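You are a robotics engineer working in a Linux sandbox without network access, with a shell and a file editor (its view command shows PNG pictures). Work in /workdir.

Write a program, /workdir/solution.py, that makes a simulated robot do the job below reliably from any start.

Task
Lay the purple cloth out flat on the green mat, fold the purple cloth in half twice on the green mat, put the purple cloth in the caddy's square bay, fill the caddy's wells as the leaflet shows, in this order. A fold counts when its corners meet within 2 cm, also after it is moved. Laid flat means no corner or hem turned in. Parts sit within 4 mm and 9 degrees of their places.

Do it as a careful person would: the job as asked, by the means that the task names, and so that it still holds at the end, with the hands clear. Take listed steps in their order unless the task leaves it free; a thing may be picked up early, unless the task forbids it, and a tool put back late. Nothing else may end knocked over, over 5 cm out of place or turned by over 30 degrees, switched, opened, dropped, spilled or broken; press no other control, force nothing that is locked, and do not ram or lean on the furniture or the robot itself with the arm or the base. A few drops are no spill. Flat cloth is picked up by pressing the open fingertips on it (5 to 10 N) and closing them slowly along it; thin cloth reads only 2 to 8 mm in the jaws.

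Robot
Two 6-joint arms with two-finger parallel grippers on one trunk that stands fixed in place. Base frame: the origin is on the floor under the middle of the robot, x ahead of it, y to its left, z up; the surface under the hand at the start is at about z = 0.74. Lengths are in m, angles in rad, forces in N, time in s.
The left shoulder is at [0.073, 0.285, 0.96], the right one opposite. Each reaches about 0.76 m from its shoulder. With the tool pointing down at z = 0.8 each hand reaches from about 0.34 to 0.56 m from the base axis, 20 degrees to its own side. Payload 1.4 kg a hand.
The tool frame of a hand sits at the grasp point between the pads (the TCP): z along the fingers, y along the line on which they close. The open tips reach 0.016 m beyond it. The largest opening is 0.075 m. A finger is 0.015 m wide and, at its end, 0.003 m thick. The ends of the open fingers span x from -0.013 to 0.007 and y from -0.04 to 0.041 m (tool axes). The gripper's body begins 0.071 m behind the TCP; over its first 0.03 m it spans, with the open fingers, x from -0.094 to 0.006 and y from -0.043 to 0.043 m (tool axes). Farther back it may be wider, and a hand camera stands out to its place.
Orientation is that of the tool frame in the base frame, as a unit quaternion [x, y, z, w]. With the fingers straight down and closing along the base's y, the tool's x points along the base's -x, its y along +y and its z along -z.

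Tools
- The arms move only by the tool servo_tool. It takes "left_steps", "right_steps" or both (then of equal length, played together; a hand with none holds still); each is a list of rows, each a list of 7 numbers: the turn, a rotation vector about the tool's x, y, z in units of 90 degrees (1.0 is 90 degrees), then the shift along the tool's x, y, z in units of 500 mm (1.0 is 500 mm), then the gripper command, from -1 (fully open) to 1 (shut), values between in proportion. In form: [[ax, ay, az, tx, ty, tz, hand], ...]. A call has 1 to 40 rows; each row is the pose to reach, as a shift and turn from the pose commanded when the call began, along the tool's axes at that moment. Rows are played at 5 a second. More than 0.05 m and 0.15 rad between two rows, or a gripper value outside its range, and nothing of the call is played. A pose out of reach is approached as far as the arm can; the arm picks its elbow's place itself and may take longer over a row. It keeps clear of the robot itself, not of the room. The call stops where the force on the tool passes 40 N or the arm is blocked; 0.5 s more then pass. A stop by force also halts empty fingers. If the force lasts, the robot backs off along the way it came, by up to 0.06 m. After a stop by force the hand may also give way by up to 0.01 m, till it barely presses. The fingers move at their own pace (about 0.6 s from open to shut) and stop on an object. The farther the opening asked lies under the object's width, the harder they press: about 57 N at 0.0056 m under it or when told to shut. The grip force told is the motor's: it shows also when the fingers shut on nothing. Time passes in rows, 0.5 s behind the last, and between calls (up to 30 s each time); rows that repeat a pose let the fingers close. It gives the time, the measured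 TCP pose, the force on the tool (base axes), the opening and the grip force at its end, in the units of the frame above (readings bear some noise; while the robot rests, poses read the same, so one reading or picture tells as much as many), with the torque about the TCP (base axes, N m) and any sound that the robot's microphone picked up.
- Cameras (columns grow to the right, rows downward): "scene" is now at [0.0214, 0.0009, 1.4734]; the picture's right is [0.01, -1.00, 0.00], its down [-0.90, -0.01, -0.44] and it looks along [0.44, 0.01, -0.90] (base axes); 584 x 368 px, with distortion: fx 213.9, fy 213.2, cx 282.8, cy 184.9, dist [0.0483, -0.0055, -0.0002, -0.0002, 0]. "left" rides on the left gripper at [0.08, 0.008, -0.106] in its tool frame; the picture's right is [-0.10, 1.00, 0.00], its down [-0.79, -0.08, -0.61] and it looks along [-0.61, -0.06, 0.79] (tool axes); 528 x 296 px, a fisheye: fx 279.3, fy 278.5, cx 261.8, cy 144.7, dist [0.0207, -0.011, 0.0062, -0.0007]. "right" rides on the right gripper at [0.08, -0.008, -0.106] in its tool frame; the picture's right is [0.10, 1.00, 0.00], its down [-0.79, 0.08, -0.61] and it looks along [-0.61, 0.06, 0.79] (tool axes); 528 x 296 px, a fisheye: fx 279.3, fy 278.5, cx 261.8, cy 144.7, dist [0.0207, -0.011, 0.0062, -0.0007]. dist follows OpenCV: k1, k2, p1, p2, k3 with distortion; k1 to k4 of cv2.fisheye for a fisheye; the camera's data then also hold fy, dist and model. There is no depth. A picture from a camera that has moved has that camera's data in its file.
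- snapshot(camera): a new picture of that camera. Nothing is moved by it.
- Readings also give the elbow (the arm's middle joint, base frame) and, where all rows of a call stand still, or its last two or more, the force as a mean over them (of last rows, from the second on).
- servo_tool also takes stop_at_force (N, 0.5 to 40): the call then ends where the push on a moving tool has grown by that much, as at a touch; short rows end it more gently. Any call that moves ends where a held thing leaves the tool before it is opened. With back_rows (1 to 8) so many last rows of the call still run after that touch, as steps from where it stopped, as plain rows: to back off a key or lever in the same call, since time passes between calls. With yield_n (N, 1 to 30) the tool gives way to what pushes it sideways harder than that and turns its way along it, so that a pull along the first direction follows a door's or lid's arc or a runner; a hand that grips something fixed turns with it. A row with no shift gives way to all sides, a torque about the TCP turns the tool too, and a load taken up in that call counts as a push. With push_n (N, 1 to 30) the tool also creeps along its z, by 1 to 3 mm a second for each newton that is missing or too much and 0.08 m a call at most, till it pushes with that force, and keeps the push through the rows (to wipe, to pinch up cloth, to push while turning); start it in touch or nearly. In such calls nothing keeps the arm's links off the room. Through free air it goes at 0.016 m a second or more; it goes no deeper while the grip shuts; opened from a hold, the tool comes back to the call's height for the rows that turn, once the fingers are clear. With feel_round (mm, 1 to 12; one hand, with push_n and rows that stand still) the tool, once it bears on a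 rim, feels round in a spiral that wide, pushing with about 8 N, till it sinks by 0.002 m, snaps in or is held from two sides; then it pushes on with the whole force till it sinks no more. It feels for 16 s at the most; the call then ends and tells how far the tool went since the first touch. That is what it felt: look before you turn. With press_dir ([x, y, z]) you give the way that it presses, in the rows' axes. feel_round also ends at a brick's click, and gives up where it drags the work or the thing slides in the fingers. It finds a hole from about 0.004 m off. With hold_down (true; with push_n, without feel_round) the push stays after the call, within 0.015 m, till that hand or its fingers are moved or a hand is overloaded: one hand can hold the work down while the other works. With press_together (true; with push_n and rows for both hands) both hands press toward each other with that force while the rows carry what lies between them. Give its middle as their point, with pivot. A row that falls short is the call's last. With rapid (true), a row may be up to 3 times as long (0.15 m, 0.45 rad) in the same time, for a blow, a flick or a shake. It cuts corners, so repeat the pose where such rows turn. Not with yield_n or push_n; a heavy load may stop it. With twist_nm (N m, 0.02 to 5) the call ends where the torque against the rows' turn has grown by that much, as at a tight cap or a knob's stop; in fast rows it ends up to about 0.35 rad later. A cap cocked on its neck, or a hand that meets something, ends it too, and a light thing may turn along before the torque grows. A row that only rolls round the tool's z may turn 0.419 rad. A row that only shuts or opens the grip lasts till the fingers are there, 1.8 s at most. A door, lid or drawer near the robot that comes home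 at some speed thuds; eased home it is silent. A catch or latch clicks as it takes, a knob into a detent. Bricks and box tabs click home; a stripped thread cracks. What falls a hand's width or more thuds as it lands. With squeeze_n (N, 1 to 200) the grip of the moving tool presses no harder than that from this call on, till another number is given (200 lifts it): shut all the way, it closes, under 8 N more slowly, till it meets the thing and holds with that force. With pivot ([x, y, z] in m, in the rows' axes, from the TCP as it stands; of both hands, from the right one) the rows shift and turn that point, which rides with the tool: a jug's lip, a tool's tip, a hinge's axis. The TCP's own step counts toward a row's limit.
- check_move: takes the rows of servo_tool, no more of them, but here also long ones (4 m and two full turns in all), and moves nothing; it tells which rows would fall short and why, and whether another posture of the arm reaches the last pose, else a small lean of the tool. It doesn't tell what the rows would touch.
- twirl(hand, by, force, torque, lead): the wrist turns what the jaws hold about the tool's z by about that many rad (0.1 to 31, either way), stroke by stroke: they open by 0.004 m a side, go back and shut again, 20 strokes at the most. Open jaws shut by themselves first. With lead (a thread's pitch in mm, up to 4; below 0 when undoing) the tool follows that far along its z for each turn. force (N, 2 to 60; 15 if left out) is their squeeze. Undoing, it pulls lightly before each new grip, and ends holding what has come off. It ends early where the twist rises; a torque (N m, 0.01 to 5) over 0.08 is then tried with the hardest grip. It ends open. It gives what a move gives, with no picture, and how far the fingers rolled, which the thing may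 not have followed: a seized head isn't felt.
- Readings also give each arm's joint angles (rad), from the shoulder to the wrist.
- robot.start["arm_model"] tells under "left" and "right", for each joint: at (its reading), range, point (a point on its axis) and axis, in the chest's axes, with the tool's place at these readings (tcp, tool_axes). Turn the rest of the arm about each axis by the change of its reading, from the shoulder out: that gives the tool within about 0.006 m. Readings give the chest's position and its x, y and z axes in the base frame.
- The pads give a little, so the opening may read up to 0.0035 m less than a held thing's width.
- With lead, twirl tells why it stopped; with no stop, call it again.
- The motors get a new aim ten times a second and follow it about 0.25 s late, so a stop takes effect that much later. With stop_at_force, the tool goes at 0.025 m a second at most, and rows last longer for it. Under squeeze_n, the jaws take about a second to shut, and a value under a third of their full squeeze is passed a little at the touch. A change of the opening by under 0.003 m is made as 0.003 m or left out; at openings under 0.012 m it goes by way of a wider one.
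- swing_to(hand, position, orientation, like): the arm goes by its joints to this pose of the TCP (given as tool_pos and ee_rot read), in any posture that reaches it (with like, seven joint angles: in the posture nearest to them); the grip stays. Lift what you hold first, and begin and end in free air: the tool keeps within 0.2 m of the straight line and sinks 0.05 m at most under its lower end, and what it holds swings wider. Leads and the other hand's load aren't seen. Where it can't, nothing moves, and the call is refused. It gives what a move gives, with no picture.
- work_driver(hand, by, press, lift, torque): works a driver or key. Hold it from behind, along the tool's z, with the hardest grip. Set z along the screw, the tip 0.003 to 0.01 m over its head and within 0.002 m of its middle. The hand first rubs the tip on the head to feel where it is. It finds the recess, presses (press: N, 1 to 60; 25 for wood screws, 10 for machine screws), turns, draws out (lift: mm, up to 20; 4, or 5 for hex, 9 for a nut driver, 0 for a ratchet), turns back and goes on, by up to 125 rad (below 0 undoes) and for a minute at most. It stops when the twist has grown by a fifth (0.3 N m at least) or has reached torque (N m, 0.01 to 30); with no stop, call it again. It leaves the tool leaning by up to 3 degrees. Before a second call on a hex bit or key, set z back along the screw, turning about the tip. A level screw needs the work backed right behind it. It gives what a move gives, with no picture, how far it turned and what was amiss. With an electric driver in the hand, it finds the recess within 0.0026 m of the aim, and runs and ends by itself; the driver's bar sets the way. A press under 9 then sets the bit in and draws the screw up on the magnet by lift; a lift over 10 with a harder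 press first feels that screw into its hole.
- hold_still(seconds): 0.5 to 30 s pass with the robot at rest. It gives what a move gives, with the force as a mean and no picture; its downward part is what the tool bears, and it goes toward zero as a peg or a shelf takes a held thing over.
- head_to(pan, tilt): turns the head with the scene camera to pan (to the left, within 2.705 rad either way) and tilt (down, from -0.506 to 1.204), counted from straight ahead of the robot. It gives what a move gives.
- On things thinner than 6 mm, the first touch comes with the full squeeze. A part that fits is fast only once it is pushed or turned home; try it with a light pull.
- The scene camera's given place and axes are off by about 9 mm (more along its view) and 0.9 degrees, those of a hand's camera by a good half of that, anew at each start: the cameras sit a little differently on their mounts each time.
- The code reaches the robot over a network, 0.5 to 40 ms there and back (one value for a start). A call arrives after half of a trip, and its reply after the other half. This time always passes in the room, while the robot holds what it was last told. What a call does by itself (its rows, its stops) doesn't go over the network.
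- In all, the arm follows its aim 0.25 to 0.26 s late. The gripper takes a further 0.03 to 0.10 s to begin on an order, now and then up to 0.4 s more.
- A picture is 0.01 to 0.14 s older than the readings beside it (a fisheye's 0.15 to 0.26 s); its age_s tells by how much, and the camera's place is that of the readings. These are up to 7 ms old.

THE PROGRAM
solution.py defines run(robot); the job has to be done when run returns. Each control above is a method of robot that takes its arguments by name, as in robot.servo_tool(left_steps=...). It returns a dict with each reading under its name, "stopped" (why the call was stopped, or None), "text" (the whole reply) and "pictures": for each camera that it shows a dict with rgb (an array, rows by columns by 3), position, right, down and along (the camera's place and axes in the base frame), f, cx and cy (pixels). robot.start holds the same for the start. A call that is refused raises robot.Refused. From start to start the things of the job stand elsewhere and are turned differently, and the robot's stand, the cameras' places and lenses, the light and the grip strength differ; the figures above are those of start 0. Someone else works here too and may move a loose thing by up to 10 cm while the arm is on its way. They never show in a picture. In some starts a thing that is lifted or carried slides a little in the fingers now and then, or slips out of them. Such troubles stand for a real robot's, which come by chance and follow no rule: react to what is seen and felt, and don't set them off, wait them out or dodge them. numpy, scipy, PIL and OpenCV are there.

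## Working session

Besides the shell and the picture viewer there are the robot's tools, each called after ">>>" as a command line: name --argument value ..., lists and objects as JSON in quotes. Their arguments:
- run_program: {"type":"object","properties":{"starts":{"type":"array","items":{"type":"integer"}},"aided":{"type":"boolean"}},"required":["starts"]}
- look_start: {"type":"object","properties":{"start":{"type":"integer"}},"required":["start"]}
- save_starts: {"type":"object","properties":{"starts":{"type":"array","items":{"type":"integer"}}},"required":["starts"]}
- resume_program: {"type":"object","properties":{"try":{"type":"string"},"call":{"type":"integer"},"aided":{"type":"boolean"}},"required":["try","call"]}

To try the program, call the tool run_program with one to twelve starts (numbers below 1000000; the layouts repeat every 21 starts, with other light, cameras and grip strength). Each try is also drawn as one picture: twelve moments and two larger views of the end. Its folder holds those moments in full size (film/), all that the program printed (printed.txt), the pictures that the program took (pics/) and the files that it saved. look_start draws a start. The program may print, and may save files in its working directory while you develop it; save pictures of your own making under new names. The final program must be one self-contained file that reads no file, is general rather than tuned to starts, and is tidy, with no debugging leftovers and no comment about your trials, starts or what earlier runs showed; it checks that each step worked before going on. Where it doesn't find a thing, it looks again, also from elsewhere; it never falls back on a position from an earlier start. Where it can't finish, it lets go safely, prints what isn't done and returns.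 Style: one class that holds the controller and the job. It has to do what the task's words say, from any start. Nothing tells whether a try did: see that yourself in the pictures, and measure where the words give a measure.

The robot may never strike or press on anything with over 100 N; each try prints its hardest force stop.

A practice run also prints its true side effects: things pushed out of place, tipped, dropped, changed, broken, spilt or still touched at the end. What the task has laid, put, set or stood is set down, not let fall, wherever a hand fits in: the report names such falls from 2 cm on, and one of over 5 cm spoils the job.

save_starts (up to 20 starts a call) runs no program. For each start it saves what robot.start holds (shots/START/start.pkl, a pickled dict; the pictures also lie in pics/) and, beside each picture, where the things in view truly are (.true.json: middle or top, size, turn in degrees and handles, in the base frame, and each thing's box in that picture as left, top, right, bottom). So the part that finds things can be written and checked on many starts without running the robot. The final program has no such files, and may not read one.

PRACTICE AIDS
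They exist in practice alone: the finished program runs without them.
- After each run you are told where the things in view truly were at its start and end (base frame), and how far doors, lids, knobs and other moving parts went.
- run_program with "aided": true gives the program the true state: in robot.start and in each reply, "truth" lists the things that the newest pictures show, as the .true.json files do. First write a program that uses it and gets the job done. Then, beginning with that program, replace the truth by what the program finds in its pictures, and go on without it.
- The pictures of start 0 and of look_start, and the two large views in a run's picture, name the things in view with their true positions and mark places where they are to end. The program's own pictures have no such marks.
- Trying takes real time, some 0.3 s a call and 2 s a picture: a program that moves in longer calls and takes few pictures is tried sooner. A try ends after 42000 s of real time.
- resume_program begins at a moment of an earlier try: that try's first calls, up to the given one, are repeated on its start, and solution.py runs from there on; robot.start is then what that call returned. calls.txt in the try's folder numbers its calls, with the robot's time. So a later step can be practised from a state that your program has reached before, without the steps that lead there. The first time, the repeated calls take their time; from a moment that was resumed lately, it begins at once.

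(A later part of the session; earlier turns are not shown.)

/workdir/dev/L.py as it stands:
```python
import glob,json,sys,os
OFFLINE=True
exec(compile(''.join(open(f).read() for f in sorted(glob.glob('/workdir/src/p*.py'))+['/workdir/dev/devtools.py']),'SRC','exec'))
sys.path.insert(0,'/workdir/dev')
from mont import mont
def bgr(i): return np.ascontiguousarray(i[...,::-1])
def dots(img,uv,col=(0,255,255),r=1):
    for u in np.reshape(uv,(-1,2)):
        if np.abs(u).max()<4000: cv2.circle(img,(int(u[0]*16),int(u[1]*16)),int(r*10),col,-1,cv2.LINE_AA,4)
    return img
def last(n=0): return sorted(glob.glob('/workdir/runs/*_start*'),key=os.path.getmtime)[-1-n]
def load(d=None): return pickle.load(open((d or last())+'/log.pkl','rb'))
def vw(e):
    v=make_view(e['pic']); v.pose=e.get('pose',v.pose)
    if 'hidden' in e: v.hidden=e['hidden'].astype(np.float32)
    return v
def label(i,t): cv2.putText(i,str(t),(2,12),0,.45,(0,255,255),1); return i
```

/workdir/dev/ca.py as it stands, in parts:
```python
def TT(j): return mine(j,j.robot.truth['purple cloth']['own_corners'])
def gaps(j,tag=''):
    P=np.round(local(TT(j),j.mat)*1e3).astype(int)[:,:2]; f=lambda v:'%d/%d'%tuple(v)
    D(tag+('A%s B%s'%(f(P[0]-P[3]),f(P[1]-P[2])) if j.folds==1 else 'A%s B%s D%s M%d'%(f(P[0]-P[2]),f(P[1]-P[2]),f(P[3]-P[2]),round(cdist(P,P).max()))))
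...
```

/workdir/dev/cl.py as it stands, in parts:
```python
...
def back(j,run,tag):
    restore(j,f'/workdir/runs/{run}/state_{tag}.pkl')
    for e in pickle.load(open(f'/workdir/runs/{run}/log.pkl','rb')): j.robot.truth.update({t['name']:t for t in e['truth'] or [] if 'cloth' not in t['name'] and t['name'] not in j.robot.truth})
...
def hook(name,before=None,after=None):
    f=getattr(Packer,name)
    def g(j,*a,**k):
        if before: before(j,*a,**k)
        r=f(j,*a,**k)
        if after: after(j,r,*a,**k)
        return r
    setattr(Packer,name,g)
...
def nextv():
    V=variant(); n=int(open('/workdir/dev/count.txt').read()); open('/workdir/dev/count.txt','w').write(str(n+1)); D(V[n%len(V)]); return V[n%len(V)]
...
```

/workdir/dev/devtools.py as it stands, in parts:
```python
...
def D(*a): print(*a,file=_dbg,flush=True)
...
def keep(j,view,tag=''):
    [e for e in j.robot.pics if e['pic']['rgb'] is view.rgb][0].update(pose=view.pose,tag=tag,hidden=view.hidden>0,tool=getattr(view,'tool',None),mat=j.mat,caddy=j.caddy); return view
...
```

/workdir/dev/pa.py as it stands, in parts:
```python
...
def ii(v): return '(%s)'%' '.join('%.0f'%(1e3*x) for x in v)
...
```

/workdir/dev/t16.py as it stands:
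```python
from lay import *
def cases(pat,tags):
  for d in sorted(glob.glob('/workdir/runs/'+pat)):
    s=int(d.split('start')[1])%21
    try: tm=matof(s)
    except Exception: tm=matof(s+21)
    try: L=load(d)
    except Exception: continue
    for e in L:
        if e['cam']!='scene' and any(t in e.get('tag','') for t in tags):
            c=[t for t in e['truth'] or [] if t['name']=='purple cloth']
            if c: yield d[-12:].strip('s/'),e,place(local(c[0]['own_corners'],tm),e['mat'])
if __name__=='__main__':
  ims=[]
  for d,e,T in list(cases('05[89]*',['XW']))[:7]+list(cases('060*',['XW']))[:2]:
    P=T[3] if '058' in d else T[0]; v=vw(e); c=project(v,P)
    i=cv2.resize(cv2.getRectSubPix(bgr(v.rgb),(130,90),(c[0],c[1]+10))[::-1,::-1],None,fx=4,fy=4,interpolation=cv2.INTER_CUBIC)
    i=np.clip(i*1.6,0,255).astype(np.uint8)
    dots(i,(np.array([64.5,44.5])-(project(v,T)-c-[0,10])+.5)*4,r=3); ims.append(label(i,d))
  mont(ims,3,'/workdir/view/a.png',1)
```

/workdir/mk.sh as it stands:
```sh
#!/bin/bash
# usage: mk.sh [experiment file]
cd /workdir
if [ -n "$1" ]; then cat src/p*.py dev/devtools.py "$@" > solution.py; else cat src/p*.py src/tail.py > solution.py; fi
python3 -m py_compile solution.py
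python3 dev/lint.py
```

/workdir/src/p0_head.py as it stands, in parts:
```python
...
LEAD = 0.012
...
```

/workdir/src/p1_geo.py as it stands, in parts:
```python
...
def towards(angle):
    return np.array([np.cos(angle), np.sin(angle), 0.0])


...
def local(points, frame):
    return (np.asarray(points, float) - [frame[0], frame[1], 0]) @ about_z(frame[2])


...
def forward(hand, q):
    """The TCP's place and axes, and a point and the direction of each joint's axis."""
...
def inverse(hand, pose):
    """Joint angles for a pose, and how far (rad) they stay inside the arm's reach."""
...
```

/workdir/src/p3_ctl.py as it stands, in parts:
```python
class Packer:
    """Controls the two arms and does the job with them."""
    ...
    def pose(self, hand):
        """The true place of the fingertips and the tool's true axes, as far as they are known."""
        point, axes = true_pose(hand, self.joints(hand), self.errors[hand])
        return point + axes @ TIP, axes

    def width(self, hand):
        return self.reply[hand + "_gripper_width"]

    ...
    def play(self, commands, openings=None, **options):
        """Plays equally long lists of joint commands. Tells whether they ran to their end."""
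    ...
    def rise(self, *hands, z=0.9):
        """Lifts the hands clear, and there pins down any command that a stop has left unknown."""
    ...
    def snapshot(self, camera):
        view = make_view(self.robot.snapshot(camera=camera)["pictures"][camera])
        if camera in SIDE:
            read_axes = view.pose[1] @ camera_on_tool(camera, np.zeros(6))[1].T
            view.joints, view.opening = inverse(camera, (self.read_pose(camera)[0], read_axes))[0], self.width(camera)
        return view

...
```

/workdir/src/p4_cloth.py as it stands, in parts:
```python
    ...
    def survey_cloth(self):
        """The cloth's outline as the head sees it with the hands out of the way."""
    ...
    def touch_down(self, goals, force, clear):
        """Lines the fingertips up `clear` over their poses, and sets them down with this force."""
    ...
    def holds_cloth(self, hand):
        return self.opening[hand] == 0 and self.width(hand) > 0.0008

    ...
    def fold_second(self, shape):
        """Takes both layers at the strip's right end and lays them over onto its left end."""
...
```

```bash
cd /workdir && sed -n 140,178p src/p4_cloth.py; cat src/p3_ctl.py
```

```text
        self.swing({hand: self.viewpoint(hand, corner.point, 0.24, roll)}, {hand: FULL_OPENING})
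        return corner_near(self.look(hand), corner.point, corner.outward).point

    def plan_scoop(self, hand, point, inward, flipped):
        """The fingertips' way for slipping one finger under a raised corner."""
        options = []
        for swivel, tilt, lean, flip in product((0, -0.25, -0.5, 0.25), (0.7, 0.55, 0.85, 1.0), np.arange(-0.6, 0.61, 0.15), (0, 1)):
            way, end = towards(inward + swivel), point + 0.025 * towards(inward)
            axes = jaw_axes(inward + swivel, tilt, lean, flip)
            middle = 0.015 * axes[:, 1] * np.sign(axes[:, 1] @ way)
            poses = [(end - back * way + lift * UP + middle, axes) for back, lift in
                     ((0.036, 0.012), (0.036, -0.013), (0.016, -0.013), (0.016, 0.006), (0.002, 0.006))]
            room = self.clearance(poses[1], 0.03)[1]
            options.append((np.hypot(swivel, tilt - 0.7) + 2.5 * abs(lean) + 60 * max(0.015 - room, 0) + (flip != flipped), poses, flip))
        return self.choose(hand, options, 0.03, room=(-1, 0.002))

    def plan_nip(self, hand, tip, closing, flipped):
        """The most upright pose in which the hand can come down on `tip`."""
        options = []
        for swivel, lean, aside, flip in product((0, 0.2, -0.2, 0.4, -0.4), np.arange(0, 1.1, 0.05), (0, 0.5, -0.5, 1, -1), (0, 1)):
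            axes = turn(lean * towards(bearing(hand, tip) + aside - np.pi / 2)) @ jaw_axes(closing + swivel, 0, 0, flip)
            options.append((abs(swivel) + lean + abs(axes[2, 1]) + 0.3 * (flip != flipped), [(tip, axes), (tip + 0.05 * UP, axes)], flip))
        return self.choose(hand, options, 0.04)

    def scoop_corner(self, hand, poses):
        """Slips one finger under a corner that lies on other layers, and shuts the other on it."""
        self.hover({hand: poses[0]}, 0.03, rise=0.03)
        self.look(hand)
        self.follow({hand: poses[:1]}, 0.012)
        self.settle({hand: poses[0][0]}, 0.002)
        self.follow({hand: poses[1:]}, 0.006)
        self.grip({hand: 0.0}, 4, squeeze_n=200)

    def nip_corner(self, hand, pose, raised):
        """Takes a corner from above, with the fingers centred on the cloth's tip if that stands up."""
        tip, axes = pose
        self.hover({hand: pose}, 0.042)
        view, offsets = self.look(hand), np.outer(np.arange(-0.03, 0.031, 0.001), unit(axes[:, 1] * [1, 1, 0]))
        across = sample(view.purple, project(view, tip + 0.01 * UP + offsets))

class Packer:
    """Controls the two arms and does the job with them."""

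    def __init__(self, robot):
        self.robot = robot
        self.reply = robot.start
        self.command = {hand: self.joints(hand) for hand in SIDE}
        self.adrift = set(SIDE)
        self.opening = {hand: FULL_OPENING for hand in SIDE}
        self.errors = {hand: np.zeros(len(ARM_SPREAD)) for hand in SIDE}
        self.mount = {hand: camera_on_tool(hand, np.zeros(6)) for hand in SIDE}
        self.sightings = {hand: [] for hand in SIDE}
        self.scene_change = np.zeros(6)
        self.pan = self.gaze = None
        self.mat = self.sheet = None
        self.caddy = None
        self.folds, self.corners = 0, {}
        self.poses, self.held = {}, {}
        self.seated, self.ruled_out = [], []

    # ---- Moving the arms ---------------------------------------------------------------
    def read_pose(self, hand):
        return (np.array(self.reply[hand + "_tool_pos"], float),
                Rotation.from_quat(self.reply[hand + "_ee_rot"]).as_matrix())

    def joints(self, hand):
        return inverse(hand, self.read_pose(hand))[0]

    def pose(self, hand):
        """The true place of the fingertips and the tool's true axes, as far as they are known."""
        point, axes = true_pose(hand, self.joints(hand), self.errors[hand])
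        return point + axes @ TIP, axes

    def width(self, hand):
        return self.reply[hand + "_gripper_width"]

    def solve(self, hand, pose):
        """The joint readings at which the fingertips are truly at `pose`, and the reach left over."""
        goal = reading = pose[0] - pose[1] @ TIP, pose[1]
        for _ in range(3):
            q = inverse(hand, reading)[0]
            read, true = forward(hand, q), true_pose(hand, q, self.errors[hand])
            reading = goal[0] + read[0] - true[0], read[1] @ true[1].T @ goal[1]
        return inverse(hand, reading)

    def reach(self, hand, tip, axes, spare=0.08, give=0.0):
        """The pose with the fingertips at `tip` that the arm can take with the least change of `axes`.

        Where no axes will do, the tips may fall short by up to `give`.
        """
        q = self.solve(hand, (tip, axes))[0]
        read, true = forward(hand, q), true_pose(hand, q, self.errors[hand])
        across, stretch = towards(bearing(hand, tip) - np.pi / 2), unit(np.cross(axes[:, 2], tip - arm_base(hand)))
        for lean, hinge in product(np.arange(0, 1.5, 0.02), (stretch, -across, across, towards(np.pi / 2))):
            trial = turn(lean * hinge) @ axes
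            for _ in range(2):
                q, margin = inverse(hand, (tip - trial @ TIP + read[0] - true[0], read[1] @ true[1].T @ trial))
                trial = trial @ about_z(SIDE[hand] * (q[5] - np.clip(q[5], -MOST_ROLL, MOST_ROLL)))
            if margin > spare - 0.05 and self.solve(hand, (tip, trial))[1] > spare:
                return tip, trial
        if give > 0:
            return self.reach(hand, tip + 0.006 * unit(arm_base(hand) + [0.3, 0, 0] - tip), axes, spare, give - 0.006)
        raise Trouble(f"the {hand} hand cannot reach {np.round(tip, 2).tolist()}")

    def choose(self, hand, options, opening, moved=(), room=(-1, 0.004)):
        """The cheapest of these options (cost, poses, ...) whose poses the arm reaches with room for fingers and hand."""
        for option in sorted(options, key=lambda option: option[0]):
            if all(inverse(hand, (pose[0] - pose[1] @ TIP, pose[1]))[1] > -0.2 and self.solve(hand, pose)[1] > 0.1
                   and np.greater(self.clearance(pose, opening, moved), room).all() for pose in option[1]):
                return option[1:]
        raise Trouble(f"the {hand} hand has no pose with enough room")

    def play(self, commands, openings=None, **options):
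        """Plays equally long lists of joint commands. Tells whether they ran to their end."""
        count = len(next(iter(commands.values())))
        table = {hand: np.c_[np.r_[[self.command[hand]], rows],
                             np.r_[self.opening[hand],
                                   np.broadcast_to((openings or {}).get(hand, self.opening[hand]), count)]]
                 for hand, rows in commands.items()}
        strides = np.zeros(count)
        for hand, rows in table.items():
            poses = [forward(hand, row)[:2] for row in rows]
            strides = np.maximum(strides, [stride(a, b, 0.047, 0.142) for a, b in zip(poses, poses[1:])])
        times = np.concatenate([np.linspace(i, i + 1, int(size) + 2)[1:] for i, size in enumerate(strides)])
        for chunk in np.array_split(times, (len(times) + 39) // 40):
            steps = {}
            for hand, rows in table.items():
                point, axes, _ = forward(hand, self.command[hand])
                rows = np.array([np.interp(chunk, np.arange(count + 1), column) for column in rows.T]).T
                steps[hand + "_steps"] = [
                    np.r_[turn_of(axes.T @ pose[1]) / (np.pi / 2), axes.T @ (pose[0] - point) / 0.5,
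                          np.clip(1 - 2 * row[6] / FULL_OPENING, -1, 1)].tolist()
                    for row, pose in ((row, forward(hand, row)) for row in rows)]
                self.command[hand], self.opening[hand] = rows[-1, :6], rows[-1, 6]
            self.reply = self.robot.servo_tool(**steps, **options)
            cut_short = self.reply["stopped"] or any("out of reach" in key for key in self.reply)
            if cut_short or "push_n" in options:
                self.command.update({hand: self.joints(hand) for hand in commands})
                self.adrift |= set(commands)
            if cut_short:
                return False
        return True

    def drive(self, paths, openings=None, rest=0, **options):
        """Takes the joints along their paths, leading each by as much as its friction holds it back."""
        commands = {}
        for hand, path in paths.items():
            last = self.joints(hand)
            lead, commands[hand] = self.command[hand] - last, []
            limits = np.clip(lead, -1.7 * JOINT_LAG, -JOINT_LAG), np.clip(lead, JOINT_LAG, 1.7 * JOINT_LAG)
            for q in list(path) + [path[-1]] * rest:
                lead, last = np.clip(lead + 3 * (q - last), *limits), q
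                commands[hand].append(q + lead)
        return self.play(commands, openings, **options)

    def follow(self, routes, step=0.03, openings=None, rest=0, adapt=False, **options):
        """Moves the fingertips in straight lines, the hands passing their n-th poses together.

        With `adapt` the hands lean and roll away from the given axes where their reach calls for it.
        """
        paths, last = {hand: [] for hand in routes}, {hand: self.pose(hand) for hand in routes}
        for stage in zip(*routes.values()):
            goals = dict(zip(routes, stage))
            count = 1 + int(max(stride(last[hand], goals[hand], step, min(0.12, 6 * step)) for hand in goals))
            for hand, goal in goals.items():
                poses = [between(last[hand], goal, (i + 1) / count) for i in range(count)]
                paths[hand] += [self.solve(hand, self.reach(hand, *pose, give=0.03) if adapt else pose)[0]
                                for pose in poses]
            last = goals
        return self.drive(paths, openings, rest, **options)

    def swing(self, goals, openings=None, rest=0):
        """Moves the hands through free air, each joint turning evenly."""
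        ends = {hand: (self.joints(hand), self.solve(hand, goal)[0]) for hand, goal in goals.items()}
        count = 1
        for hand in goals:
            poses = [forward(hand, q)[:2] for q in np.linspace(*ends[hand], 9)]
            count = max(count, 1 + int(8 * max(stride(a, b, 0.045, 0.135) for a, b in zip(poses, poses[1:]))))
        return self.drive({hand: np.linspace(*ends[hand], count + 1)[1:] for hand in goals}, openings, rest)

    def settle(self, goals, tolerance=0.0015, tries=3):
        """Works off what the joints' friction leaves between the fingertips and their goal points."""
        for _ in range(tries):
            commands = {}
            for hand, goal in goals.items():
                miss, (point, axes), q = goal - self.pose(hand)[0], self.read_pose(hand), self.joints(hand)
                if np.linalg.norm(miss) > tolerance:
                    change = inverse(hand, (point + miss, axes))[0] - q
                    slack = np.maximum(JOINT_LAG - np.sign(change) * (self.command[hand] - q), 0)
                    commands[hand] = [self.command[hand] + change + 0.8 * slack * np.clip(change / 0.002, -1, 1)]
            if not commands or not self.play(commands):
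                return

    def press(self, hands, force=7.0):
        """Lowers fingertips that are about to touch till they bear on what lies under them."""
        heights = {hand: np.inf for hand in hands}
        for _ in range(8):
            commands = {}
            for hand, before in heights.items():
                heights[hand], push = self.pose(hand)[0][2], self.reply[hand + "_force"][2]
                if push < force or (push < 2 * force and before - heights[hand] > 0.0012):
                    point, axes, _ = forward(hand, self.command[hand])
                    depth = np.clip(0.0015 * (force - push), 0.003, 0.008)
                    commands[hand] = [inverse(hand, (point - depth * UP, axes))[0]]
            if not commands or not self.play(commands):
                return

    def grip(self, openings, rows=1, **options):
        widths = {hand: np.linspace(self.opening[hand], end, rows + 1)[1:] for hand, end in openings.items()}
        return self.play({hand: [self.command[hand]] * rows for hand in openings}, widths, **options)

    def rise(self, *hands, z=0.9):
        """Lifts the hands clear, and there pins down any command that a stop has left unknown."""
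        poses = {hand: self.pose(hand) for hand in hands}
        routes = {hand: [(at_height(tip, z), axes)] for hand, (tip, axes) in poses.items() if tip[2] < z - 0.01}
        if routes:
            self.follow(routes, 0.03, adapt=True)
        for hand in sorted(self.adrift & set(hands)):
            q = self.joints(hand)
            with suppress(self.robot.Refused):
                self.reply = self.robot.swing_to(
                    hand=hand, position=list(self.reply[hand + "_tool_pos"]),
                    orientation=list(self.reply[hand + "_ee_rot"]), like=list(self.reply[hand + "_joint angles"]))
                self.command[hand] = q
                self.adrift.remove(hand)

    def park(self, *hands):
        """Takes the hands out of the scene camera's sight."""
        hands = hands or tuple(SIDE)
        self.rise(*hands)
        self.swing({hand: (arm_base(hand) + [0.02, 0.23 * SIDE[hand], 0.015], tool_axes(1.48 * SIDE[hand], 0.1))
                    for hand in hands}, {hand: FULL_OPENING for hand in hands})

    # ---- Looking -----------------------------------------------------------------------
    def snapshot(self, camera):
        view = make_view(self.robot.snapshot(camera=camera)["pictures"][camera])
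        if camera in SIDE:
            read_axes = view.pose[1] @ camera_on_tool(camera, np.zeros(6))[1].T
            view.joints, view.opening = inverse(camera, (self.read_pose(camera)[0], read_axes))[0], self.width(camera)
        return view

    def landmarks(self, eye, things):
        edges = mat_edges(self.mat) if "mat" in things else []
        if "caddy" in things and np.linalg.norm(eye[:2] - self.caddy[:2]) < 0.42:
            edges += caddy_edges(self.caddy, eye, self.seated)
        return edges

    def turn_head(self, pan):
        if pan != self.pan:
            self.robot.head_to(pan=float(pan), tilt=1.0)
            self.reply, self.pan = self.robot.hold_still(seconds=0.5), pan

    def scene(self, aside=0.0):
        """A picture from the head, registered on the mat."""
        self.turn_head(self.gaze + aside)
        view = self.snapshot("scene")
        given = view.pose

        def pose_for(change):
            return compose(given, nudged((np.zeros(3), np.eye(3)), self.scene_change + change))

        change, _, count = fit_edges(view, pose_for, lambda eye: mat_edges(self.mat),
                                     np.array([0.002] * 3 + [0.004] * 3), (4, 2.5))
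        view.pose = pose_for(change if count > 30 else np.zeros(6))
        return view

    def look(self, hand, things=("mat", "caddy")):
        """A picture from a resting hand, registered on the edges of these things."""
        self.reply = self.robot.hold_still(seconds=0.5)
        view = self.snapshot(hand)
        self.register(hand, view, things)
        return view

    def register(self, hand, view, things, coarse=False):
        """Finds the hand's true pose from its picture, and learns the arm's errors from it."""
        mount = self.mount[hand]
        tool, fingers = true_pose(hand, view.joints, self.errors[hand]), hand_mask(view, mount, view.opening)
        view.pose = compose(tool, mount)
        view.hidden = np.max([fingers] + [part_mask(view, part, compose(tool, (foot + TIP, axes))) for part, (foot, axes) in self.held.items()]
                             + [part_mask(view, part, pose) / 2 for part, pose in self.poses.items() if part not in self.held], 0)
        spread, reaches, rings = np.array([0.003] * 3 + [0.007] * 3), (7, 4, 2.5), 1 if "mat" in things else 2
        if coarse:
            spread, reaches, rings = np.array([0.015] * 3 + [0.05] * 3), (45, 30, 18, 10, 6, 3, 2.5), 0
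        change, weight, view.support = search_edges(view, lambda change: compose(nudged(tool, change), mount),
                                                    lambda eye: self.landmarks(eye, things), spread, reaches, rings)
        view.tool, view.hidden = nudged(tool, change), fingers
        view.pose = compose(view.tool, mount)
        if view.support >= 25:
            certainty = np.linalg.inv(4 * np.linalg.inv(weight + np.diag(spread ** -2.0) / 50)
                                      + np.diag([0.0008] * 3 + [0.002] * 3) ** 2)
            self.sightings[hand].append((view.joints, view.tool, np.linalg.cholesky(certainty).T))
            self.fit_arm(hand)

    def fit_arm(self, hand):
        """Fits the arm's errors to its sightings, most closely in postures like the last one."""
        errors, last = self.errors[hand], self.sightings[hand][-1][0]
        for _ in range(3):
            slopes, misses = [np.diag(1 / ARM_SPREAD)], [-errors / ARM_SPREAD]
            for q, seen, weight in self.sightings[hand][-40:]:
                pose, slope = true_pose(hand, q, errors, slopes=True)
                miss = weight @ np.r_[seen[0] - pose[0], turn_of(seen[1] @ pose[1].T)]
                trust = 1 / np.sqrt(1 + miss @ miss / 12) / np.hypot(1, np.linalg.norm(q - last) / 0.3)
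                slopes.append(trust * weight @ slope)
                misses.append(trust * miss)
            errors = errors + np.linalg.lstsq(np.concatenate(slopes), np.concatenate(misses), rcond=None)[0]
        self.errors[hand] = errors

    def viewpoint(self, hand, target, away=0.3, roll=0.0, lowest=0.865, slant=0.0):
        """A reachable pose from which the hand's camera sees `target` just clear of the fingertips."""
        facing, (eye, lens) = bearing(hand, target), self.mount[hand]
        sight, options = unit(lens @ [0, -0.27, 1]), []
        for swivel, lean in product((0, 0.5, -0.5, 1, -1), np.arange(-0.7, 0.75, 0.05)):
            axes = tool_axes(facing, lean, roll + swivel)
            cost = abs(np.arccos(-(axes @ sight)[2]) - slant) + abs(swivel)
            options += [(cost + 3 * extra, (target - axes @ (eye + (away + extra) * sight - TIP), axes))
                        for extra in np.arange(0, 0.2, 0.02)]
        for _, pose in sorted(options, key=lambda option: option[0]):
            if pose[0][2] >= lowest and distance(hand, pose[0]) > 0.15 and inverse(hand, (pose[0] - pose[1] @ TIP, pose[1]))[1] > 0.25:
                return pose
        raise Trouble(f"the {hand} hand cannot look at {np.round(target, 2).tolist()}")

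    def find_mat(self):
        """Turns the head till the mat is found, then centres it between mat and caddy."""
        for pan in (0.0, 0.6, -0.6):
            self.turn_head(pan)
            view = self.snapshot("scene")
            steps = np.arange(-1.0, 1.0, 0.004)
            points = grid((0, 0, 0), steps[steps > 0.05], steps, MAT_Z)
            green = cv2.morphologyEx((sample(view.green, project(view, points)) > 0.5).astype(np.uint8),
                                     cv2.MORPH_OPEN, np.ones((5, 5), np.uint8))
            count, labels, stats, _ = cv2.connectedComponentsWithStats(green)
            if count < 2 or stats[1:, 4].max() * 0.004 ** 2 < 0.08:
                continue
            patch = points[labels == 1 + stats[1:, 4].argmax()]
            yaw = wrap(np.radians(cv2.minAreaRect(patch[:, :2].astype(np.float32))[2]), np.pi / 2)
            square = local(patch, (0, 0, yaw))
            middle = place([square[:, 0].max() - MAT_HALF, square[:, 1].min() + MAT_HALF, 0], (0, 0, yaw))
            self.mat = np.r_[middle[:2], yaw]
            self.gaze = heading(place([0, -0.2, TABLE_Z], self.mat))
            self.turn_head(self.gaze)
            view = self.snapshot("scene")
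            given, frame = view.pose, self.mat

            def pose_for(change):
                eye, axes = compose(given, nudged((np.zeros(3), np.eye(3)), change))
                moved = frame + change[6:]
                return place(local(eye, moved), frame), about_z(-change[8]) @ axes

            change, _, count = fit_edges(view, pose_for, lambda eye: mat_edges(frame),
                                         np.array([0.007] * 3 + [0.01] * 3 + [0.05, 0.05, 0.1]), (12, 7, 4, 2.5))
            if count > 60:
                self.mat, self.scene_change = frame + change[6:], change[:6]
                return
        raise Trouble("the green mat is not to be seen")

    def calibrate(self, hand):
        """Learns how the camera sits on the hand and how the arm errs, from views of the mat."""
        corner = place([-0.08, -0.1 if hand == "left" else -0.22, MAT_Z], self.mat)
        shots = [(corner, 0.36, 0.0, 0.6), (corner, 0.36, 1.0, 0.6), (corner, 0.36, -1.0, 0.6),
                 (place([0.18, -0.2, MAT_Z], self.mat), 0.3, 0.0, 0.8),
                 (place([0.16, 0.16 if hand == "left" else -0.2, MAT_Z], self.mat), 0.3, 0.5 * SIDE[hand], 0.5),
                 (place([-0.15, -0.2, MAT_Z], self.mat), 0.3, -0.4, 0.3)]
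        views = []
        for target, away, roll, slant in shots:
            with suppress(Trouble):
                pose = self.viewpoint(hand, target, away, roll, 0.885, slant)
                self.swing({hand: pose}, {hand: 0.0 if len(views) % 2 else FULL_OPENING}, rest=2)
                views.append(self.snapshot(hand))
        shift, spread = np.zeros(6), np.array([0.004] * 3 + [0.006] * 3)
        for reach in (22, 12, 6, 3, 2):
            matches = [(view, *match_edges(view, finger_edges(view.opening), reach, camera_on_tool(hand, shift)))
                       for view in views]

            def misfit(trial):
                mount = camera_on_tool(hand, trial)
                return np.concatenate([((project(view, points, mount) - pixels) * normals).sum(1) * 4 / reach
                                       for view, points, pixels, normals in matches] + [trial / spread])

            shift = least_squares(misfit, shift, loss="soft_l1", x_scale=spread).x
        self.mount[hand] = camera_on_tool(hand, shift)
        for coarse in (True, True, False):
            self.sightings[hand] = []
            for view in views:
                self.register(hand, view, ("mat",), coarse)
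        if len(self.sightings[hand]) < 3:
            raise Trouble(f"the {hand} hand's camera does not find the mat")
```

```bash
cd /workdir && cat dev/devtools.py dev/cl.py dev/ca.py dev/e42.py d3.sh; grep -n "^def " src/p1_geo.py src/p2_vis.py
```

```text
# ======== development harness ========
import pickle, os, sys, time, traceback
np.set_printoptions(precision=4,suppress=True,linewidth=170)
_dbg=open('dbg.txt','w') if not globals().get('OFFLINE') else sys.stdout
def D(*a): print(*a,file=_dbg,flush=True)
class Spy:
    def __init__(s,robot): s.r=robot; s.start=robot.start; s.Refused=robot.Refused; s.n=0; s.pics=[]; s.lag=[]; s.truth={}; s.take(robot.start); s.job=None
    def take(s,r):
        for t in r.get('truth') or []: s.truth[t['name']]=t
    def __getattr__(s,k):
        def f(**a):
            r=getattr(s.r,k)(**a); s.n+=1; s.take(r)
            if k=='servo_tool': s.lag+=[np.r_[SIDE[h],len(a[h+'_steps']),s.job.command[h],np.delete(r[h+'_joint angles'],2),r[h+'_force'],r[h+'_tool_pos']] for h in SIDE if h+'_steps' in a and h not in s.job.adrift and not r['stopped']]
            if k=='snapshot': s.pics.append(dict(n=s.n,cam=a['camera'],pic=r['pictures'][a['camera']],reply={k:v for k,v in s.job.reply.items() if k!='pictures'},truth=r.get('truth')))
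            elif r.get('stopped') or any('out of reach' in x for x in r): D('!%d'%s.n,(r.get('stopped') or '').split(';')[0][15:].replace(' (right hand):','r').replace(' (left hand):','l').replace('the ','')[:22],*[x[0]+':'+r[x].split(': ')[-1].replace('the arm would ','')[:17] for x in r if 'out of reach' in x])
            return r
        return f
def state(j): return {k:({PARTS.index(p):f for p,f in v.items()} if k=='poses' else [PARTS.index(p) for p in v] if k=='seated' else v) for k,v in j.__dict__.items() if k not in('robot','reply','held','ruled_out','last_view')}
def mark(j,tag):
    pickle.dump(state(j),open(f'state_{tag}.pkl','wb')); D('MARK',tag,j.robot.n,'t',round(j.reply['t']))
def restore(j,path):
    j.adrift=set(); j.__dict__.update(pickle.load(open(path,'rb')))
    j.poses={PARTS[i]:f for i,f in j.poses.items()}; j.poses.update({PARTS[i]:(f,np.eye(3)) for i,f in j.__dict__.pop('feet',{}).items()}); j.seated=[PARTS[i] for i in j.seated]
    if j.gaze is None: j.gaze=j.pan=heading(place([0,-.2,0],j.mat))
    if 'aim' in j.__dict__: j.command={h:inverse(h,p)[0] for h,p in j.__dict__.pop('aim').items()}
def keep(j,view,tag=''):
    [e for e in j.robot.pics if e['pic']['rgb'] is view.rgb][0].update(pose=view.pose,tag=tag,hidden=view.hidden>0,tool=getattr(view,'tool',None),mat=j.mat,caddy=j.caddy); return view
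def true_mat(j):
    T=j.robot.truth; m=np.array(T['green mat']['top']); d=np.array(T["caddy's square bay"]['top'])-m
    if not hasattr(j,'tm'): j.tm=np.r_[m[:2],heading(d)-np.arctan2(-.479,.030)]
    return j.tm
def mine(j,P): return place(local(P,true_mat(j)),j.mat)
def cloth(j,tag=''):
    keep(j,j.scene(),tag); c=j.robot.truth.get('purple cloth')
    if c: D(tag,'corners',np.round(local(c['own_corners'],true_mat(j))*1e3).astype(int).tolist(),'open',c['lies_open'],'top',c['top_z']); return mine(j,c['own_corners'])
def run(robot):
    spy=Spy(robot); j=Packer(spy); spy.job=j
    try: experiment(j)
    except Exception as e: D('EXC',repr(e),[f'{f.name}:{f.lineno}' for f in traceback.extract_tb(e.__traceback__) if f.name not in('g','run')])
    np.save('lag.npy',spy.lag); pickle.dump(spy.pics,open('log.pkl','wb')); mark(j,'end'); robot.head_to(pan=2.5,tilt=-.4)
    with suppress(Exception): j.park(); j.swing({h:(arm_base(h)+[0,.4*SIDE[h],.25],tool_axes(1.6*SIDE[h],1.3)) for h in SIDE})
    [robot.snapshot(camera=c) for c in('scene','left','right')]
import glob
def M(j,x,y,z=.742): return place([x,y,z],j.mat)
def mm(j,P): return np.round(local(P,j.mat)*1e3).astype(int).tolist()
def rep(j,h,tag=''):
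    R=j.pose(h)[1]
    D(tag,h,'tip',mm(j,j.pose(h)[0]),'w %.1f'%(1e3*j.width(h)),'F',j.reply[h+'_force'],'y_z %.2f x_z %.2f'%(R[2,1],R[2,0]),'n',j.robot.n)
def variant(): return eval(open('/workdir/dev/variant.txt').read())
def back(j,run,tag):
    restore(j,f'/workdir/runs/{run}/state_{tag}.pkl')
    for e in pickle.load(open(f'/workdir/runs/{run}/log.pkl','rb')): j.robot.truth.update({t['name']:t for t in e['truth'] or [] if 'cloth' not in t['name'] and t['name'] not in j.robot.truth})
def tc(j,tag):
    c=j.robot.truth['purple cloth']; P=np.round(local(c['own_corners'],true_mat(j))*1e3).astype(int)
    D(tag,P.tolist(),'open',c['lies_open'],'top',c['top_z']); return P
def hook(name,before=None,after=None):
    f=getattr(Packer,name)
    def g(j,*a,**k):
        if before: before(j,*a,**k)
        r=f(j,*a,**k)
        if after: after(j,r,*a,**k)
        return r
    setattr(Packer,name,g)
def who(): return [f.name for f in traceback.extract_stack() if f.name not in('g','<lambda>','who','look','scene','<dictcomp>','<listcomp>')][-1]
hook('look',after=lambda j,v,h,*a,**k: keep(j,v,who()+' '+h[0]+str(j.robot.n)))
hook('scene',after=lambda j,v,*a,**k: keep(j,v,'scene'+str(j.robot.n)))
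def nextv():
    V=variant(); n=int(open('/workdir/dev/count.txt').read()); open('/workdir/dev/count.txt','w').write(str(n+1)); D(V[n%len(V)]); return V[n%len(V)]
def gaps(j,tag):
    c=j.robot.truth['purple cloth']; P=np.round(local(c['own_corners'],true_mat(j))*1e3).astype(int)[:,:2]
    if tag=='f1': D(tag,'A-D',*(P[0]-P[3]),'B-C',*(P[1]-P[2]),'top',c['top_z'])
    else: D(tag,'C',*P[2],'A',*(P[0]-P[2]),'B',*(P[1]-P[2]),'D',*(P[3]-P[2]),'MAX',round(cdist(P,P).max()),'top',c['top_z'])
def TT(j): return mine(j,j.robot.truth['purple cloth']['own_corners'])
def gaps(j,tag=''):
    P=np.round(local(TT(j),j.mat)*1e3).astype(int)[:,:2]; f=lambda v:'%d/%d'%tuple(v)
    D(tag+('A%s B%s'%(f(P[0]-P[3]),f(P[1]-P[2])) if j.folds==1 else 'A%s B%s D%s M%d'%(f(P[0]-P[2]),f(P[1]-P[2]),f(P[3]-P[2]),round(cdist(P,P).max()))))
def _vc(j,V,h,p,o):
    k=3 if j.folds==2 else int(local(p,j.mat)[1]>0)
    for i,v in enumerate(V): keep(j,v,'XC%d%d'%(k,i)); j.robot.pics[i-len(V)].update(goal=p,outward=o)
hook('view_corner',after=_vc)
def _sc(j,s):
    keep(j,s.view,'Xc%d'%j.folds); n=j.robot.n; pickle.dump(state(j),open(f'state_{n}.pkl','wb')); z=cloth_box(s,j.mat[2])[1]
    if j.robot.truth['purple cloth']['lies_open']>.6: D('@%d'%n,'open',j.robot.truth['purple cloth']['lies_open'],'' if j.lies_flat(s) else 'NOTFLAT')
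    elif j.folds: gaps(j,'@%d '%n+('' if j.looks_folded(s) else 'ODD%s%.2f '%(ii(z),s.area/z.prod())))
hook('survey_cloth',after=_sc)
hook('tug',before=lambda j,h,e,c,s: D('tug'+ii((s@about_z(j.mat[2]))[:2])))
def begin(j):
    j.park(); j.find_mat(); true_mat(j); TC(j)
    for h in SIDE: j.calibrate(h); j.park(h)
    j.survey_table(); j.sheet=j.best_place([.15,.15],j.sheet_strains)
_tc=Packer.top_corner
def tcn(j,h,p,f,s): _tc(j,h,p,f,s); return TT(j)[3 if j.folds==2 else (1+s)//2]
Packer.top_corner=tcn
def experiment(j):
    begin(j); s=j.pack_cloth(); E=local(s.edge,j.caddy)[:,:2]-BAY_MIDDLE; D('bay',ii(E.min(0)),ii(E.max(0)),'top',j.robot.truth['purple cloth']['top_z'])
    j.top_corner('right',place([-.075,.135,.767],j.caddy),j.caddy[2],1); D('\nPARTS'); j.fill_wells(); D('\nDONE')
#!/bin/bash
cd /workdir; python3 - "$@" <<'P'
import sys,glob,os,re
for d in sorted(glob.glob('runs/*_start*'),key=os.path.getmtime)[-int(sys.argv[1]):]:
    t=open(d+'/dbg.txt').read().replace('the ','').replace(' bottle',''); a,_,b=t.partition('PARTS')
    a=';'.join(l.strip() for l in a.split('\n') if l.strip() and not re.match('cad|WRONG|MARK',l))
    dips=len(re.findall(r'^n\d+\(',b,re.M))
    b=';'.join(l.strip() for l in b.split('\n') if l.strip() and not re.match(r'cad|WRONG|#|l\d|n\d|-?\d|OK|CADDY',l))
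    print(d[5:].replace('_start','s'),a[:620],'|| dips',dips,b[:330].replace('MARK end ','@'))
P
src/p1_geo.py:3:def turn(vector):
src/p1_geo.py:7:def turn_of(matrix):
src/p1_geo.py:11:def about_x(angle):
src/p1_geo.py:16:def about_y(angle):
src/p1_geo.py:21:def about_z(angle):
src/p1_geo.py:26:def unit(vector):
src/p1_geo.py:30:def wrap(angle, period=2 * np.pi):
src/p1_geo.py:34:def heading(vector):
src/p1_geo.py:38:def towards(angle):
src/p1_geo.py:42:def at_height(point, z):
src/p1_geo.py:46:def place(points, frame):
src/p1_geo.py:51:def local(points, frame):
src/p1_geo.py:55:def hem_frame(corners):
src/p1_geo.py:60:def hem_spot(hand, offset, facing):
src/p1_geo.py:66:def tool_axes(facing, lean=0.0, roll=0.0):
src/p1_geo.py:71:def jaw_axes(closing, tilt=0.0, lean=0.0, flipped=False):
src/p1_geo.py:76:def holding_pose(foot, height, facing, lean):
src/p1_geo.py:82:def between(start, end, share):
src/p1_geo.py:87:def stride(start, end, length, angle):
src/p1_geo.py:92:def gap_to_robot(pose):
src/p1_geo.py:99:def arm_base(hand):
src/p1_geo.py:103:def bearing(hand, point):
src/p1_geo.py:107:def distance(hand, point):
src/p1_geo.py:111:def better_flipped(hand, *stations):
src/p1_geo.py:117:def forward(hand, q):
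src/p1_geo.py:138:def inverse(hand, pose):
src/p1_geo.py:157:def true_pose(hand, q, errors, slopes=False):
src/p1_geo.py:178:def camera_on_tool(hand, shift):
src/p1_geo.py:185:def compose(outer, inner):
src/p1_geo.py:189:def nudged(pose, change):
src/p1_geo.py:193:def outline(corners, step, closed=True, trim=0.0):
src/p1_geo.py:207:def hand_points(opening):
src/p1_geo.py:219:def gap_to_box(points, low, high):
src/p1_geo.py:224:def gap_to_part(points, part, pose):
src/p1_geo.py:231:def lying_axes(angle):
src/p1_geo.py:236:def spot_under(part, pose):
src/p1_geo.py:241:def arm_points(hand, q):
src/p2_vis.py:3:def half_level(core, strength):
src/p2_vis.py:11:def make_view(picture):
src/p2_vis.py:31:def project(view, points, pose=None):
src/p2_vis.py:48:def rays(view, pixels):
src/p2_vis.py:57:def on_plane(view, pixels, z):
src/p2_vis.py:62:def sample(image, pixels, outside=0):
src/p2_vis.py:70:def grid(frame, xs, ys, z):
src/p2_vis.py:75:def image_normals(view, points, directions, pose=None):
src/p2_vis.py:82:def find_edges(view, pixels, normals, reach, kind):
src/p2_vis.py:118:def match_edges(view, edges, reach, pose=None):
src/p2_vis.py:129:def mat_edges(frame):
src/p2_vis.py:134:def caddy_edges(frame, eye, seated=()):
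src/p2_vis.py:159:def finger_edges(opening):
src/p2_vis.py:168:def hand_mask(view, mount, opening):
src/p2_vis.py:179:def fit_edges(view, pose_for, edges_for, spread, reaches, blur=0.4, start=0.0):
src/p2_vis.py:200:def search_edges(view, pose_for, edges_for, spread, reaches, rings):
src/p2_vis.py:207:def cloth_shape(view, frame, xs, ys, z):
src/p2_vis.py:236:def hem_shadow(view, a, b):
src/p2_vis.py:249:def cloth_near(view, point, half=0.08):
src/p2_vis.py:257:def corner_near(view, point, outward, within=0.035):
src/p2_vis.py:267:def corner_at(corner, z):
src/p2_vis.py:273:def cloth_box(shape, yaw):
src/p2_vis.py:286:def caddy_guess(view, mat):
src/p2_vis.py:303:def part_radius(part, share):
src/p2_vis.py:307:def edge_field(view, blur):
src/p2_vis.py:315:def part_misfit(view, part, feet, axis):
src/p2_vis.py:352:def part_guesses(views, part, spots, headings):
src/p2_vis.py:364:def part_mask(view, part, pose):
src/p2_vis.py:374:def part_edges(part, eye):
src/p2_vis.py:390:def fit_part(view, part, pose, spread, reach=0.005):
```

```bash
cd /workdir && cat dev/pa.py | head -12; cat dev/t47.py; sed -n 60,78p src/p1_geo.py; sed -n 117,137p src/p1_geo.py; sed -n 207,285p src/p2_vis.py
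```

```text
def TP(j,p): 
    t=j.robot.truth[p.name]; return at_height(mine(j,t['centre']),t['foot_top_z'][0]),t['tilt']
def TC(j):
    c=j.robot.truth["caddy's square bay"]
    if not hasattr(j,'c0'): j.c0=c['yaw']
    f=np.r_[mine(j,c['top'])[:2],j.mat[2]+np.radians(c['yaw']-j.c0)]; return np.r_[place([0,-.061,0],f)[:2],f[2]]
def TW(j,p): return place(at_height(WELLS[p.well],WELL_Z),TC(j))
def ii(v): return '(%s)'%' '.join('%.0f'%(1e3*x) for x in v)
def note(j,p,well):
    d=j.held_foot(p)-well; D('%.0f'%(1e3*d[2])+('F%.0f'%j.reply['right_force'][2] if j.reply['right_force'][2]>8 else ''))
Packer.note=note
hook('measure_caddy',after=lambda j,r: D('cad'+ii(j.caddy-TC(j))))
from t16 import *
C=list(cases(sys.argv[1],sys.argv[2].split(','))); print(len(C)); ims=[]
for d,e,T in C[int(sys.argv[3])::int(sys.argv[4])][:int(sys.argv[5])]:
    k=int(e['tag'][2]); P=T[[0,3]].mean(0) if k==0 else T[[1,2]].mean(0); v=vw(e); c=project(v,P)
    i=cv2.resize(cv2.getRectSubPix(bgr(v.rgb),(180,126),(c[0],c[1]+35))[::-1,::-1],None,fx=2,fy=2,interpolation=cv2.INTER_CUBIC)
    i=np.clip(i*1.5,0,255).astype(np.uint8)
    for t,col in zip(T,((0,0,255),(0,255,0),(255,255,0),(0,255,255))): dots(i,(np.array([89.5,62.5])-(project(v,t)-c-[0,35])+.5)*2,col,r=3)
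    ims.append(label(i,d[1:3]+d[-2:]+e['tag']+' z'+' '.join('%d'%(1e3*t[2]-740) for t in T)))
mont(ims,4,'/workdir/view/a.png',1)
def hem_spot(hand, offset, facing):
    """The spot that lies at `offset` from a hem's corner, as seen from the hem's middle (x into the cloth)."""
    x, y, _ = offset @ about_z(facing)
    return np.array([x, y + SIDE[hand] * CLOTH_SIDE / 2, 0])


def tool_axes(facing, lean=0.0, roll=0.0):
    """Fingers down, rolled about the vertical, then leaning their tips towards `facing`."""
    return about_z(facing) @ about_y(-lean) @ about_z(roll) @ DOWN


def jaw_axes(closing, tilt=0.0, lean=0.0, flipped=False):
    """Fingers down and closing along the heading `closing`, their tips tilted that way and leaning across it."""
    return about_z(closing - np.pi / 2) @ about_x(tilt) @ about_y(-lean) @ about_z(np.pi * flipped) @ DOWN


def holding_pose(foot, height, facing, lean):
    """The fingertips' pose with the pads round an upright part, this high over its foot."""
    axes = tool_axes(facing, lean)
def forward(hand, q):
    """The TCP's place and axes, and a point and the direction of each joint's axis."""
    side, base = SIDE[hand], arm_base(hand)
    axes = about_z(-side * q[0])
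    point = base + axes @ [0.02, 0, 0]
    joints = [(base, -side * UP), (point, axes[:, 1])]
    axes = axes @ about_y(q[1])
    point = point + axes @ [0, 0, UPPER_ARM]
    joints.append((point, axes[:, 1]))
    axes = axes @ about_y(q[2] - np.pi / 2)
    point = point + axes @ FOREARM
    joints.append((point, axes[:, 1]))
    axes = axes @ about_y(q[3] - np.pi / 2)
    point = point - WRIST_DROP * axes[:, 2]
    joints.append((point, side * axes[:, 0]))
    axes = axes @ about_x(side * (q[4] - np.pi / 2))
    joints.append((point, side * axes[:, 2]))
    axes = axes @ about_z(side * q[5]) @ DOWN
    return point + axes @ WRIST_TO_TCP, axes, joints


def cloth_shape(view, frame, xs, ys, z):
    """The cloth's outline, area and corners within a patch of the table, or None."""
    points, step = grid(frame, xs, ys, z), xs[1] - xs[0]
    pixels = project(view, points)
    hidden = sample(view.hidden, pixels, 1) > 0
    hidden[[0, -1]] = hidden[:, [0, -1]] = True
    mask = ((sample(view.purple, pixels) > 0.5) & ~hidden).astype(np.uint8)
    contours = cv2.findContours(mask, cv2.RETR_EXTERNAL, cv2.CHAIN_APPROX_NONE)[0]
    contour = max(contours, key=cv2.contourArea, default=None)
    if contour is None or cv2.contourArea(contour) * step ** 2 < 0.0004:
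        return None
    mask = cv2.drawContours(np.zeros(mask.shape, np.float32), [contour], -1, 1, -1)
    columns, rows = contour[:, 0].T
    disc = cv2.getStructuringElement(cv2.MORPH_ELLIPSE, (2 * round(0.016 / step) + 1,) * 2).astype(np.float32)
    share = cv2.filter2D(mask, -1, disc / disc.sum())[rows, columns]
    inside = cv2.filter2D(mask[..., None] * points, -1, disc / disc.sum())[rows, columns] / share[:, None]
    free = cv2.distanceTransform((~hidden).astype(np.uint8), cv2.DIST_L2, 3)[rows, columns] * step > 0.008
    edge, corners = points[rows, columns], []
    for i in np.argsort(share):
        near = np.linalg.norm(edge - edge[i], axis=1) < 0.022
        if share[i] > 0.49:
            break
        if free[i] and share[i] <= share[near].min():
            corners.append(Corner(edge[i], unit(at_height(edge[i] - inside[i], 0)), share[i], view.pose[0]))
        free &= ~near
    return SimpleNamespace(edge=edge, corners=corners, area=mask.sum() * step ** 2,
                           middle=points[mask > 0].mean(0), view=view)


def hem_shadow(view, a, b):
    """How clearly a step in brightness, as at a hem that lies on top, runs over the cloth from a to b."""
    share, across = np.linspace(0.1, 0.9, 30)[:, None], unit(np.cross(UP, b - a))
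    offsets = np.arange(-0.012, 0.013, 0.004)
    lines = np.array([a + share * (b - a) + (first + share * (last - first) + 4 * bow * share * (1 - share)) * across
                      for first in offsets for last in offsets for bow in offsets])
    pixels = [project(view, lines + offset * across) for offset in (-0.009, -0.003, 0.003, 0.009)]
    steps = np.diff([np.log(sample(view.value, spot) + 0.02) for spot in pixels], axis=0)
    step = np.clip((steps[1] - (steps[0] + steps[2]) / 2) / 0.12, -1, 1)
    inside = cv2.erode(view.purple, np.ones((3, 3), np.uint8))
    return np.abs((step * sample(inside, pixels[0]) * sample(inside, pixels[3])).mean(1)).max()


def cloth_near(view, point, half=0.08):
    steps = np.arange(-half, half, 0.001)
    shape = cloth_shape(view, (point[0], point[1], 0), steps, steps, point[2])
    if shape is None:
        raise Trouble("the cloth is not where it was expected")
    return shape


def corner_near(view, point, outward, within=0.035):
    """The cloth's corner that points `outward` close to `point`."""
    costs = [(np.linalg.norm(corner.point - point) + 0.3 * corner.share, corner)
             for corner in cloth_near(view, point).corners
             if corner.outward @ outward > 0.6 and np.linalg.norm(corner.point - point) < within]
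    if not costs:
        raise Trouble("a corner of the cloth is not where it was expected")
    return min(costs, key=lambda entry: entry[0])[1]


def corner_at(corner, z):
    """The corner moved along its line of sight to another height."""
    ray = corner.point - corner.eye
    return corner._replace(point=corner.eye + ray * (z - corner.eye[2]) / ray[2])


def cloth_box(shape, yaw):
    """The smallest box round the cloth: its frame, its sides, and the cloth's own corners in it.

    The corners come in the order near right, near left, far left, far right.
    """
    turned = np.radians(cv2.minAreaRect(shape.edge[:, :2].astype(np.float32))[2])
    yaw += wrap(turned - yaw, np.pi / 2)
    edge = local(shape.edge, (0, 0, yaw))
    frame = np.r_[place((edge.min(0) + edge.max(0)) / 2, (0, 0, yaw))[:2], yaw]
    corners = shape.edge[(edge[:, :2] @ [[-1, -1, 1, 1], [-1, 1, 1, -1]]).argmax(0)]
    return frame, np.ptp(edge[:, :2], axis=0), corners
```

```bash
cd /workdir && cat > dev/e43.py <<'E'
def tips(j,h,closing):
    t,R=j.pose(h); y=R[:,1]*np.sign(R[:,1]@towards(closing)); return t+j.width(h)/2*y,t-j.width(h)/2*y,y[2]
def cor(j,tag,h='left'):
    v=j.snapshot(h); v.hidden=np.zeros(1); keep(j,v,'XB'+tag); P=local(TT(j),j.mat)
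    if not hasattr(j,'P0'): j.P0=P
    d=P-P[2] if tag[0]=='e' else P-j.P0
    return tag+' '+' '.join(n+ii(x) for n,x in zip('ABCD',d) if np.abs(x).max()>.001)
def bite2(j,goals,closing,follow=1.0):
    h,=goals; D(cor(j,'0',h))
    j.touch_down(goals,V.get('F',7.0),0.018); w=towards(closing); i0=tips(j,h,closing)[0]
    def log(tag,pic=False):
        i,o,t=tips(j,h,closing); F=np.array(j.reply[h+'_force']); D('%s in %.0f z%.0f/%.0f t%.2f F%.0f/%.0f w%.0f'%(tag,1e3*(i-i0)@w,1e3*i[2]-741,1e3*o[2]-741,t,F@w,F[2],1e3*j.width(h)),cor(j,tag,h) if pic else '')
    log('p',1)
    tip,axes=j.pose(h); slide=i0-tip; point,axes,_=forward(h,j.command[h]); op=j.opening[h]
    for k,s in enumerate(np.linspace(0,1,6)):
        j.play({h:[inverse(h,(point+follow*(s*slide*[1,1,0]+V.get('lead',LEAD)*w),axes))[0]]},{h:op*(1-s)},squeeze_n=200); log('s%d'%k,k in(2,3,5))
    return {h:i0}
Packer.bite=bite2
Packer.match_corner=lambda j,*a: (j.rise('left',z=.83),D(cor(j,'e2')))
hook('settle',after=lambda j,r,g,*a: D(cor(j,'e1')) if j.holds_cloth('left') else None)
def experiment(j):
    global V; V=nextv(); back(j,*V['at']); s=j.survey_cloth(); j.fold_second(s); gaps(j)
E
cat > dev/variant.txt <<'E'
[dict(at=('078_start43','137')),dict(at=('078_start44','121'))]
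E
echo 0 > dev/count.txt; ./mk.sh dev/cl.py dev/pa.py dev/ca.py dev/e43.py; cat dev/t16.py; grep -n "^def " dev/L.py
```

```text
UNDEFINED V bite2
UNDEFINED V bite2
UNDEFINED V experiment
from lay import *
def cases(pat,tags):
  for d in sorted(glob.glob('/workdir/runs/'+pat)):
    s=int(d.split('start')[1])%21
    try: tm=matof(s)
    except Exception: tm=matof(s+21)
    try: L=load(d)
    except Exception: continue
    for e in L:
        if e['cam']!='scene' and any(t in e.get('tag','') for t in tags):
            c=[t for t in e['truth'] or [] if t['name']=='purple cloth']
            if c: yield d[-12:].strip('s/'),e,place(local(c[0]['own_corners'],tm),e['mat'])
if __name__=='__main__':
  ims=[]
  for d,e,T in list(cases('05[89]*',['XW']))[:7]+list(cases('060*',['XW']))[:2]:
    P=T[3] if '058' in d else T[0]; v=vw(e); c=project(v,P)
    i=cv2.resize(cv2.getRectSubPix(bgr(v.rgb),(130,90),(c[0],c[1]+10))[::-1,::-1],None,fx=4,fy=4,interpolation=cv2.INTER_CUBIC)
    i=np.clip(i*1.6,0,255).astype(np.uint8)
    dots(i,(np.array([64.5,44.5])-(project(v,T)-c-[0,10])+.5)*4,r=3); ims.append(label(i,d))
  mont(ims,3,'/workdir/view/a.png',1)
6:def bgr(i): return np.ascontiguousarray(i[...,::-1])
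7:def dots(img,uv,col=(0,255,255),r=1):
11:def last(n=0): return sorted(glob.glob('/workdir/runs/*_start*'),key=os.path.getmtime)[-1-n]
12:def load(d=None): return pickle.load(open((d or last())+'/log.pkl','rb'))
13:def vw(e):
17:def label(i,t): cv2.putText(i,str(t),(2,12),0,.45,(0,255,255),1); return i
```

>>> resume_program --try "078_start43" --call 137 --aided true

```text
start 43: the program ran to its end; ended at 293 s after 46 calls; force stops 0; side effects: none; picture: runs/079_start43/film.png
truly, at the start (base frame, m): purple cloth middle [0.424, -0.207, 0.749], its own corners [[0.522, -0.254, 0.762], [0.242, -0.185, 0.766], [0.299, -0.187, 0.748], [0.587, -0.154, 0.743]], 43% lying open; green mat top [0.443, 0.087, 0.741], turned -84.0 degrees; caddy's square bay top [0.526, -0.386, 0.745], turned -84.0 degrees; wax tin middle [0.265, -0.42, 0.76], turned 27.0 degrees; chrome paste tin middle [0.364, -0.424, 0.76], turned 151.0 degrees; alloy polish bottle middle [0.278, -0.541, 0.782], turned 158.0 degrees; touch-up paint bottle middle [0.348, -0.5, 0.77], turned -160.0 degrees; visor spray bottle middle [0.312, -0.651, 0.785], turned 33.0 degrees; saddle soap bottle middle [0.374, -0.335, 0.78], turned 28.0 degrees; spoke brush middle [0.405, -0.608, 0.777], turned 71.0 degrees; caddy middle [0.532, -0.446, 0.755], turned -84.0 degrees
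truly, at the end (base frame, m):
```

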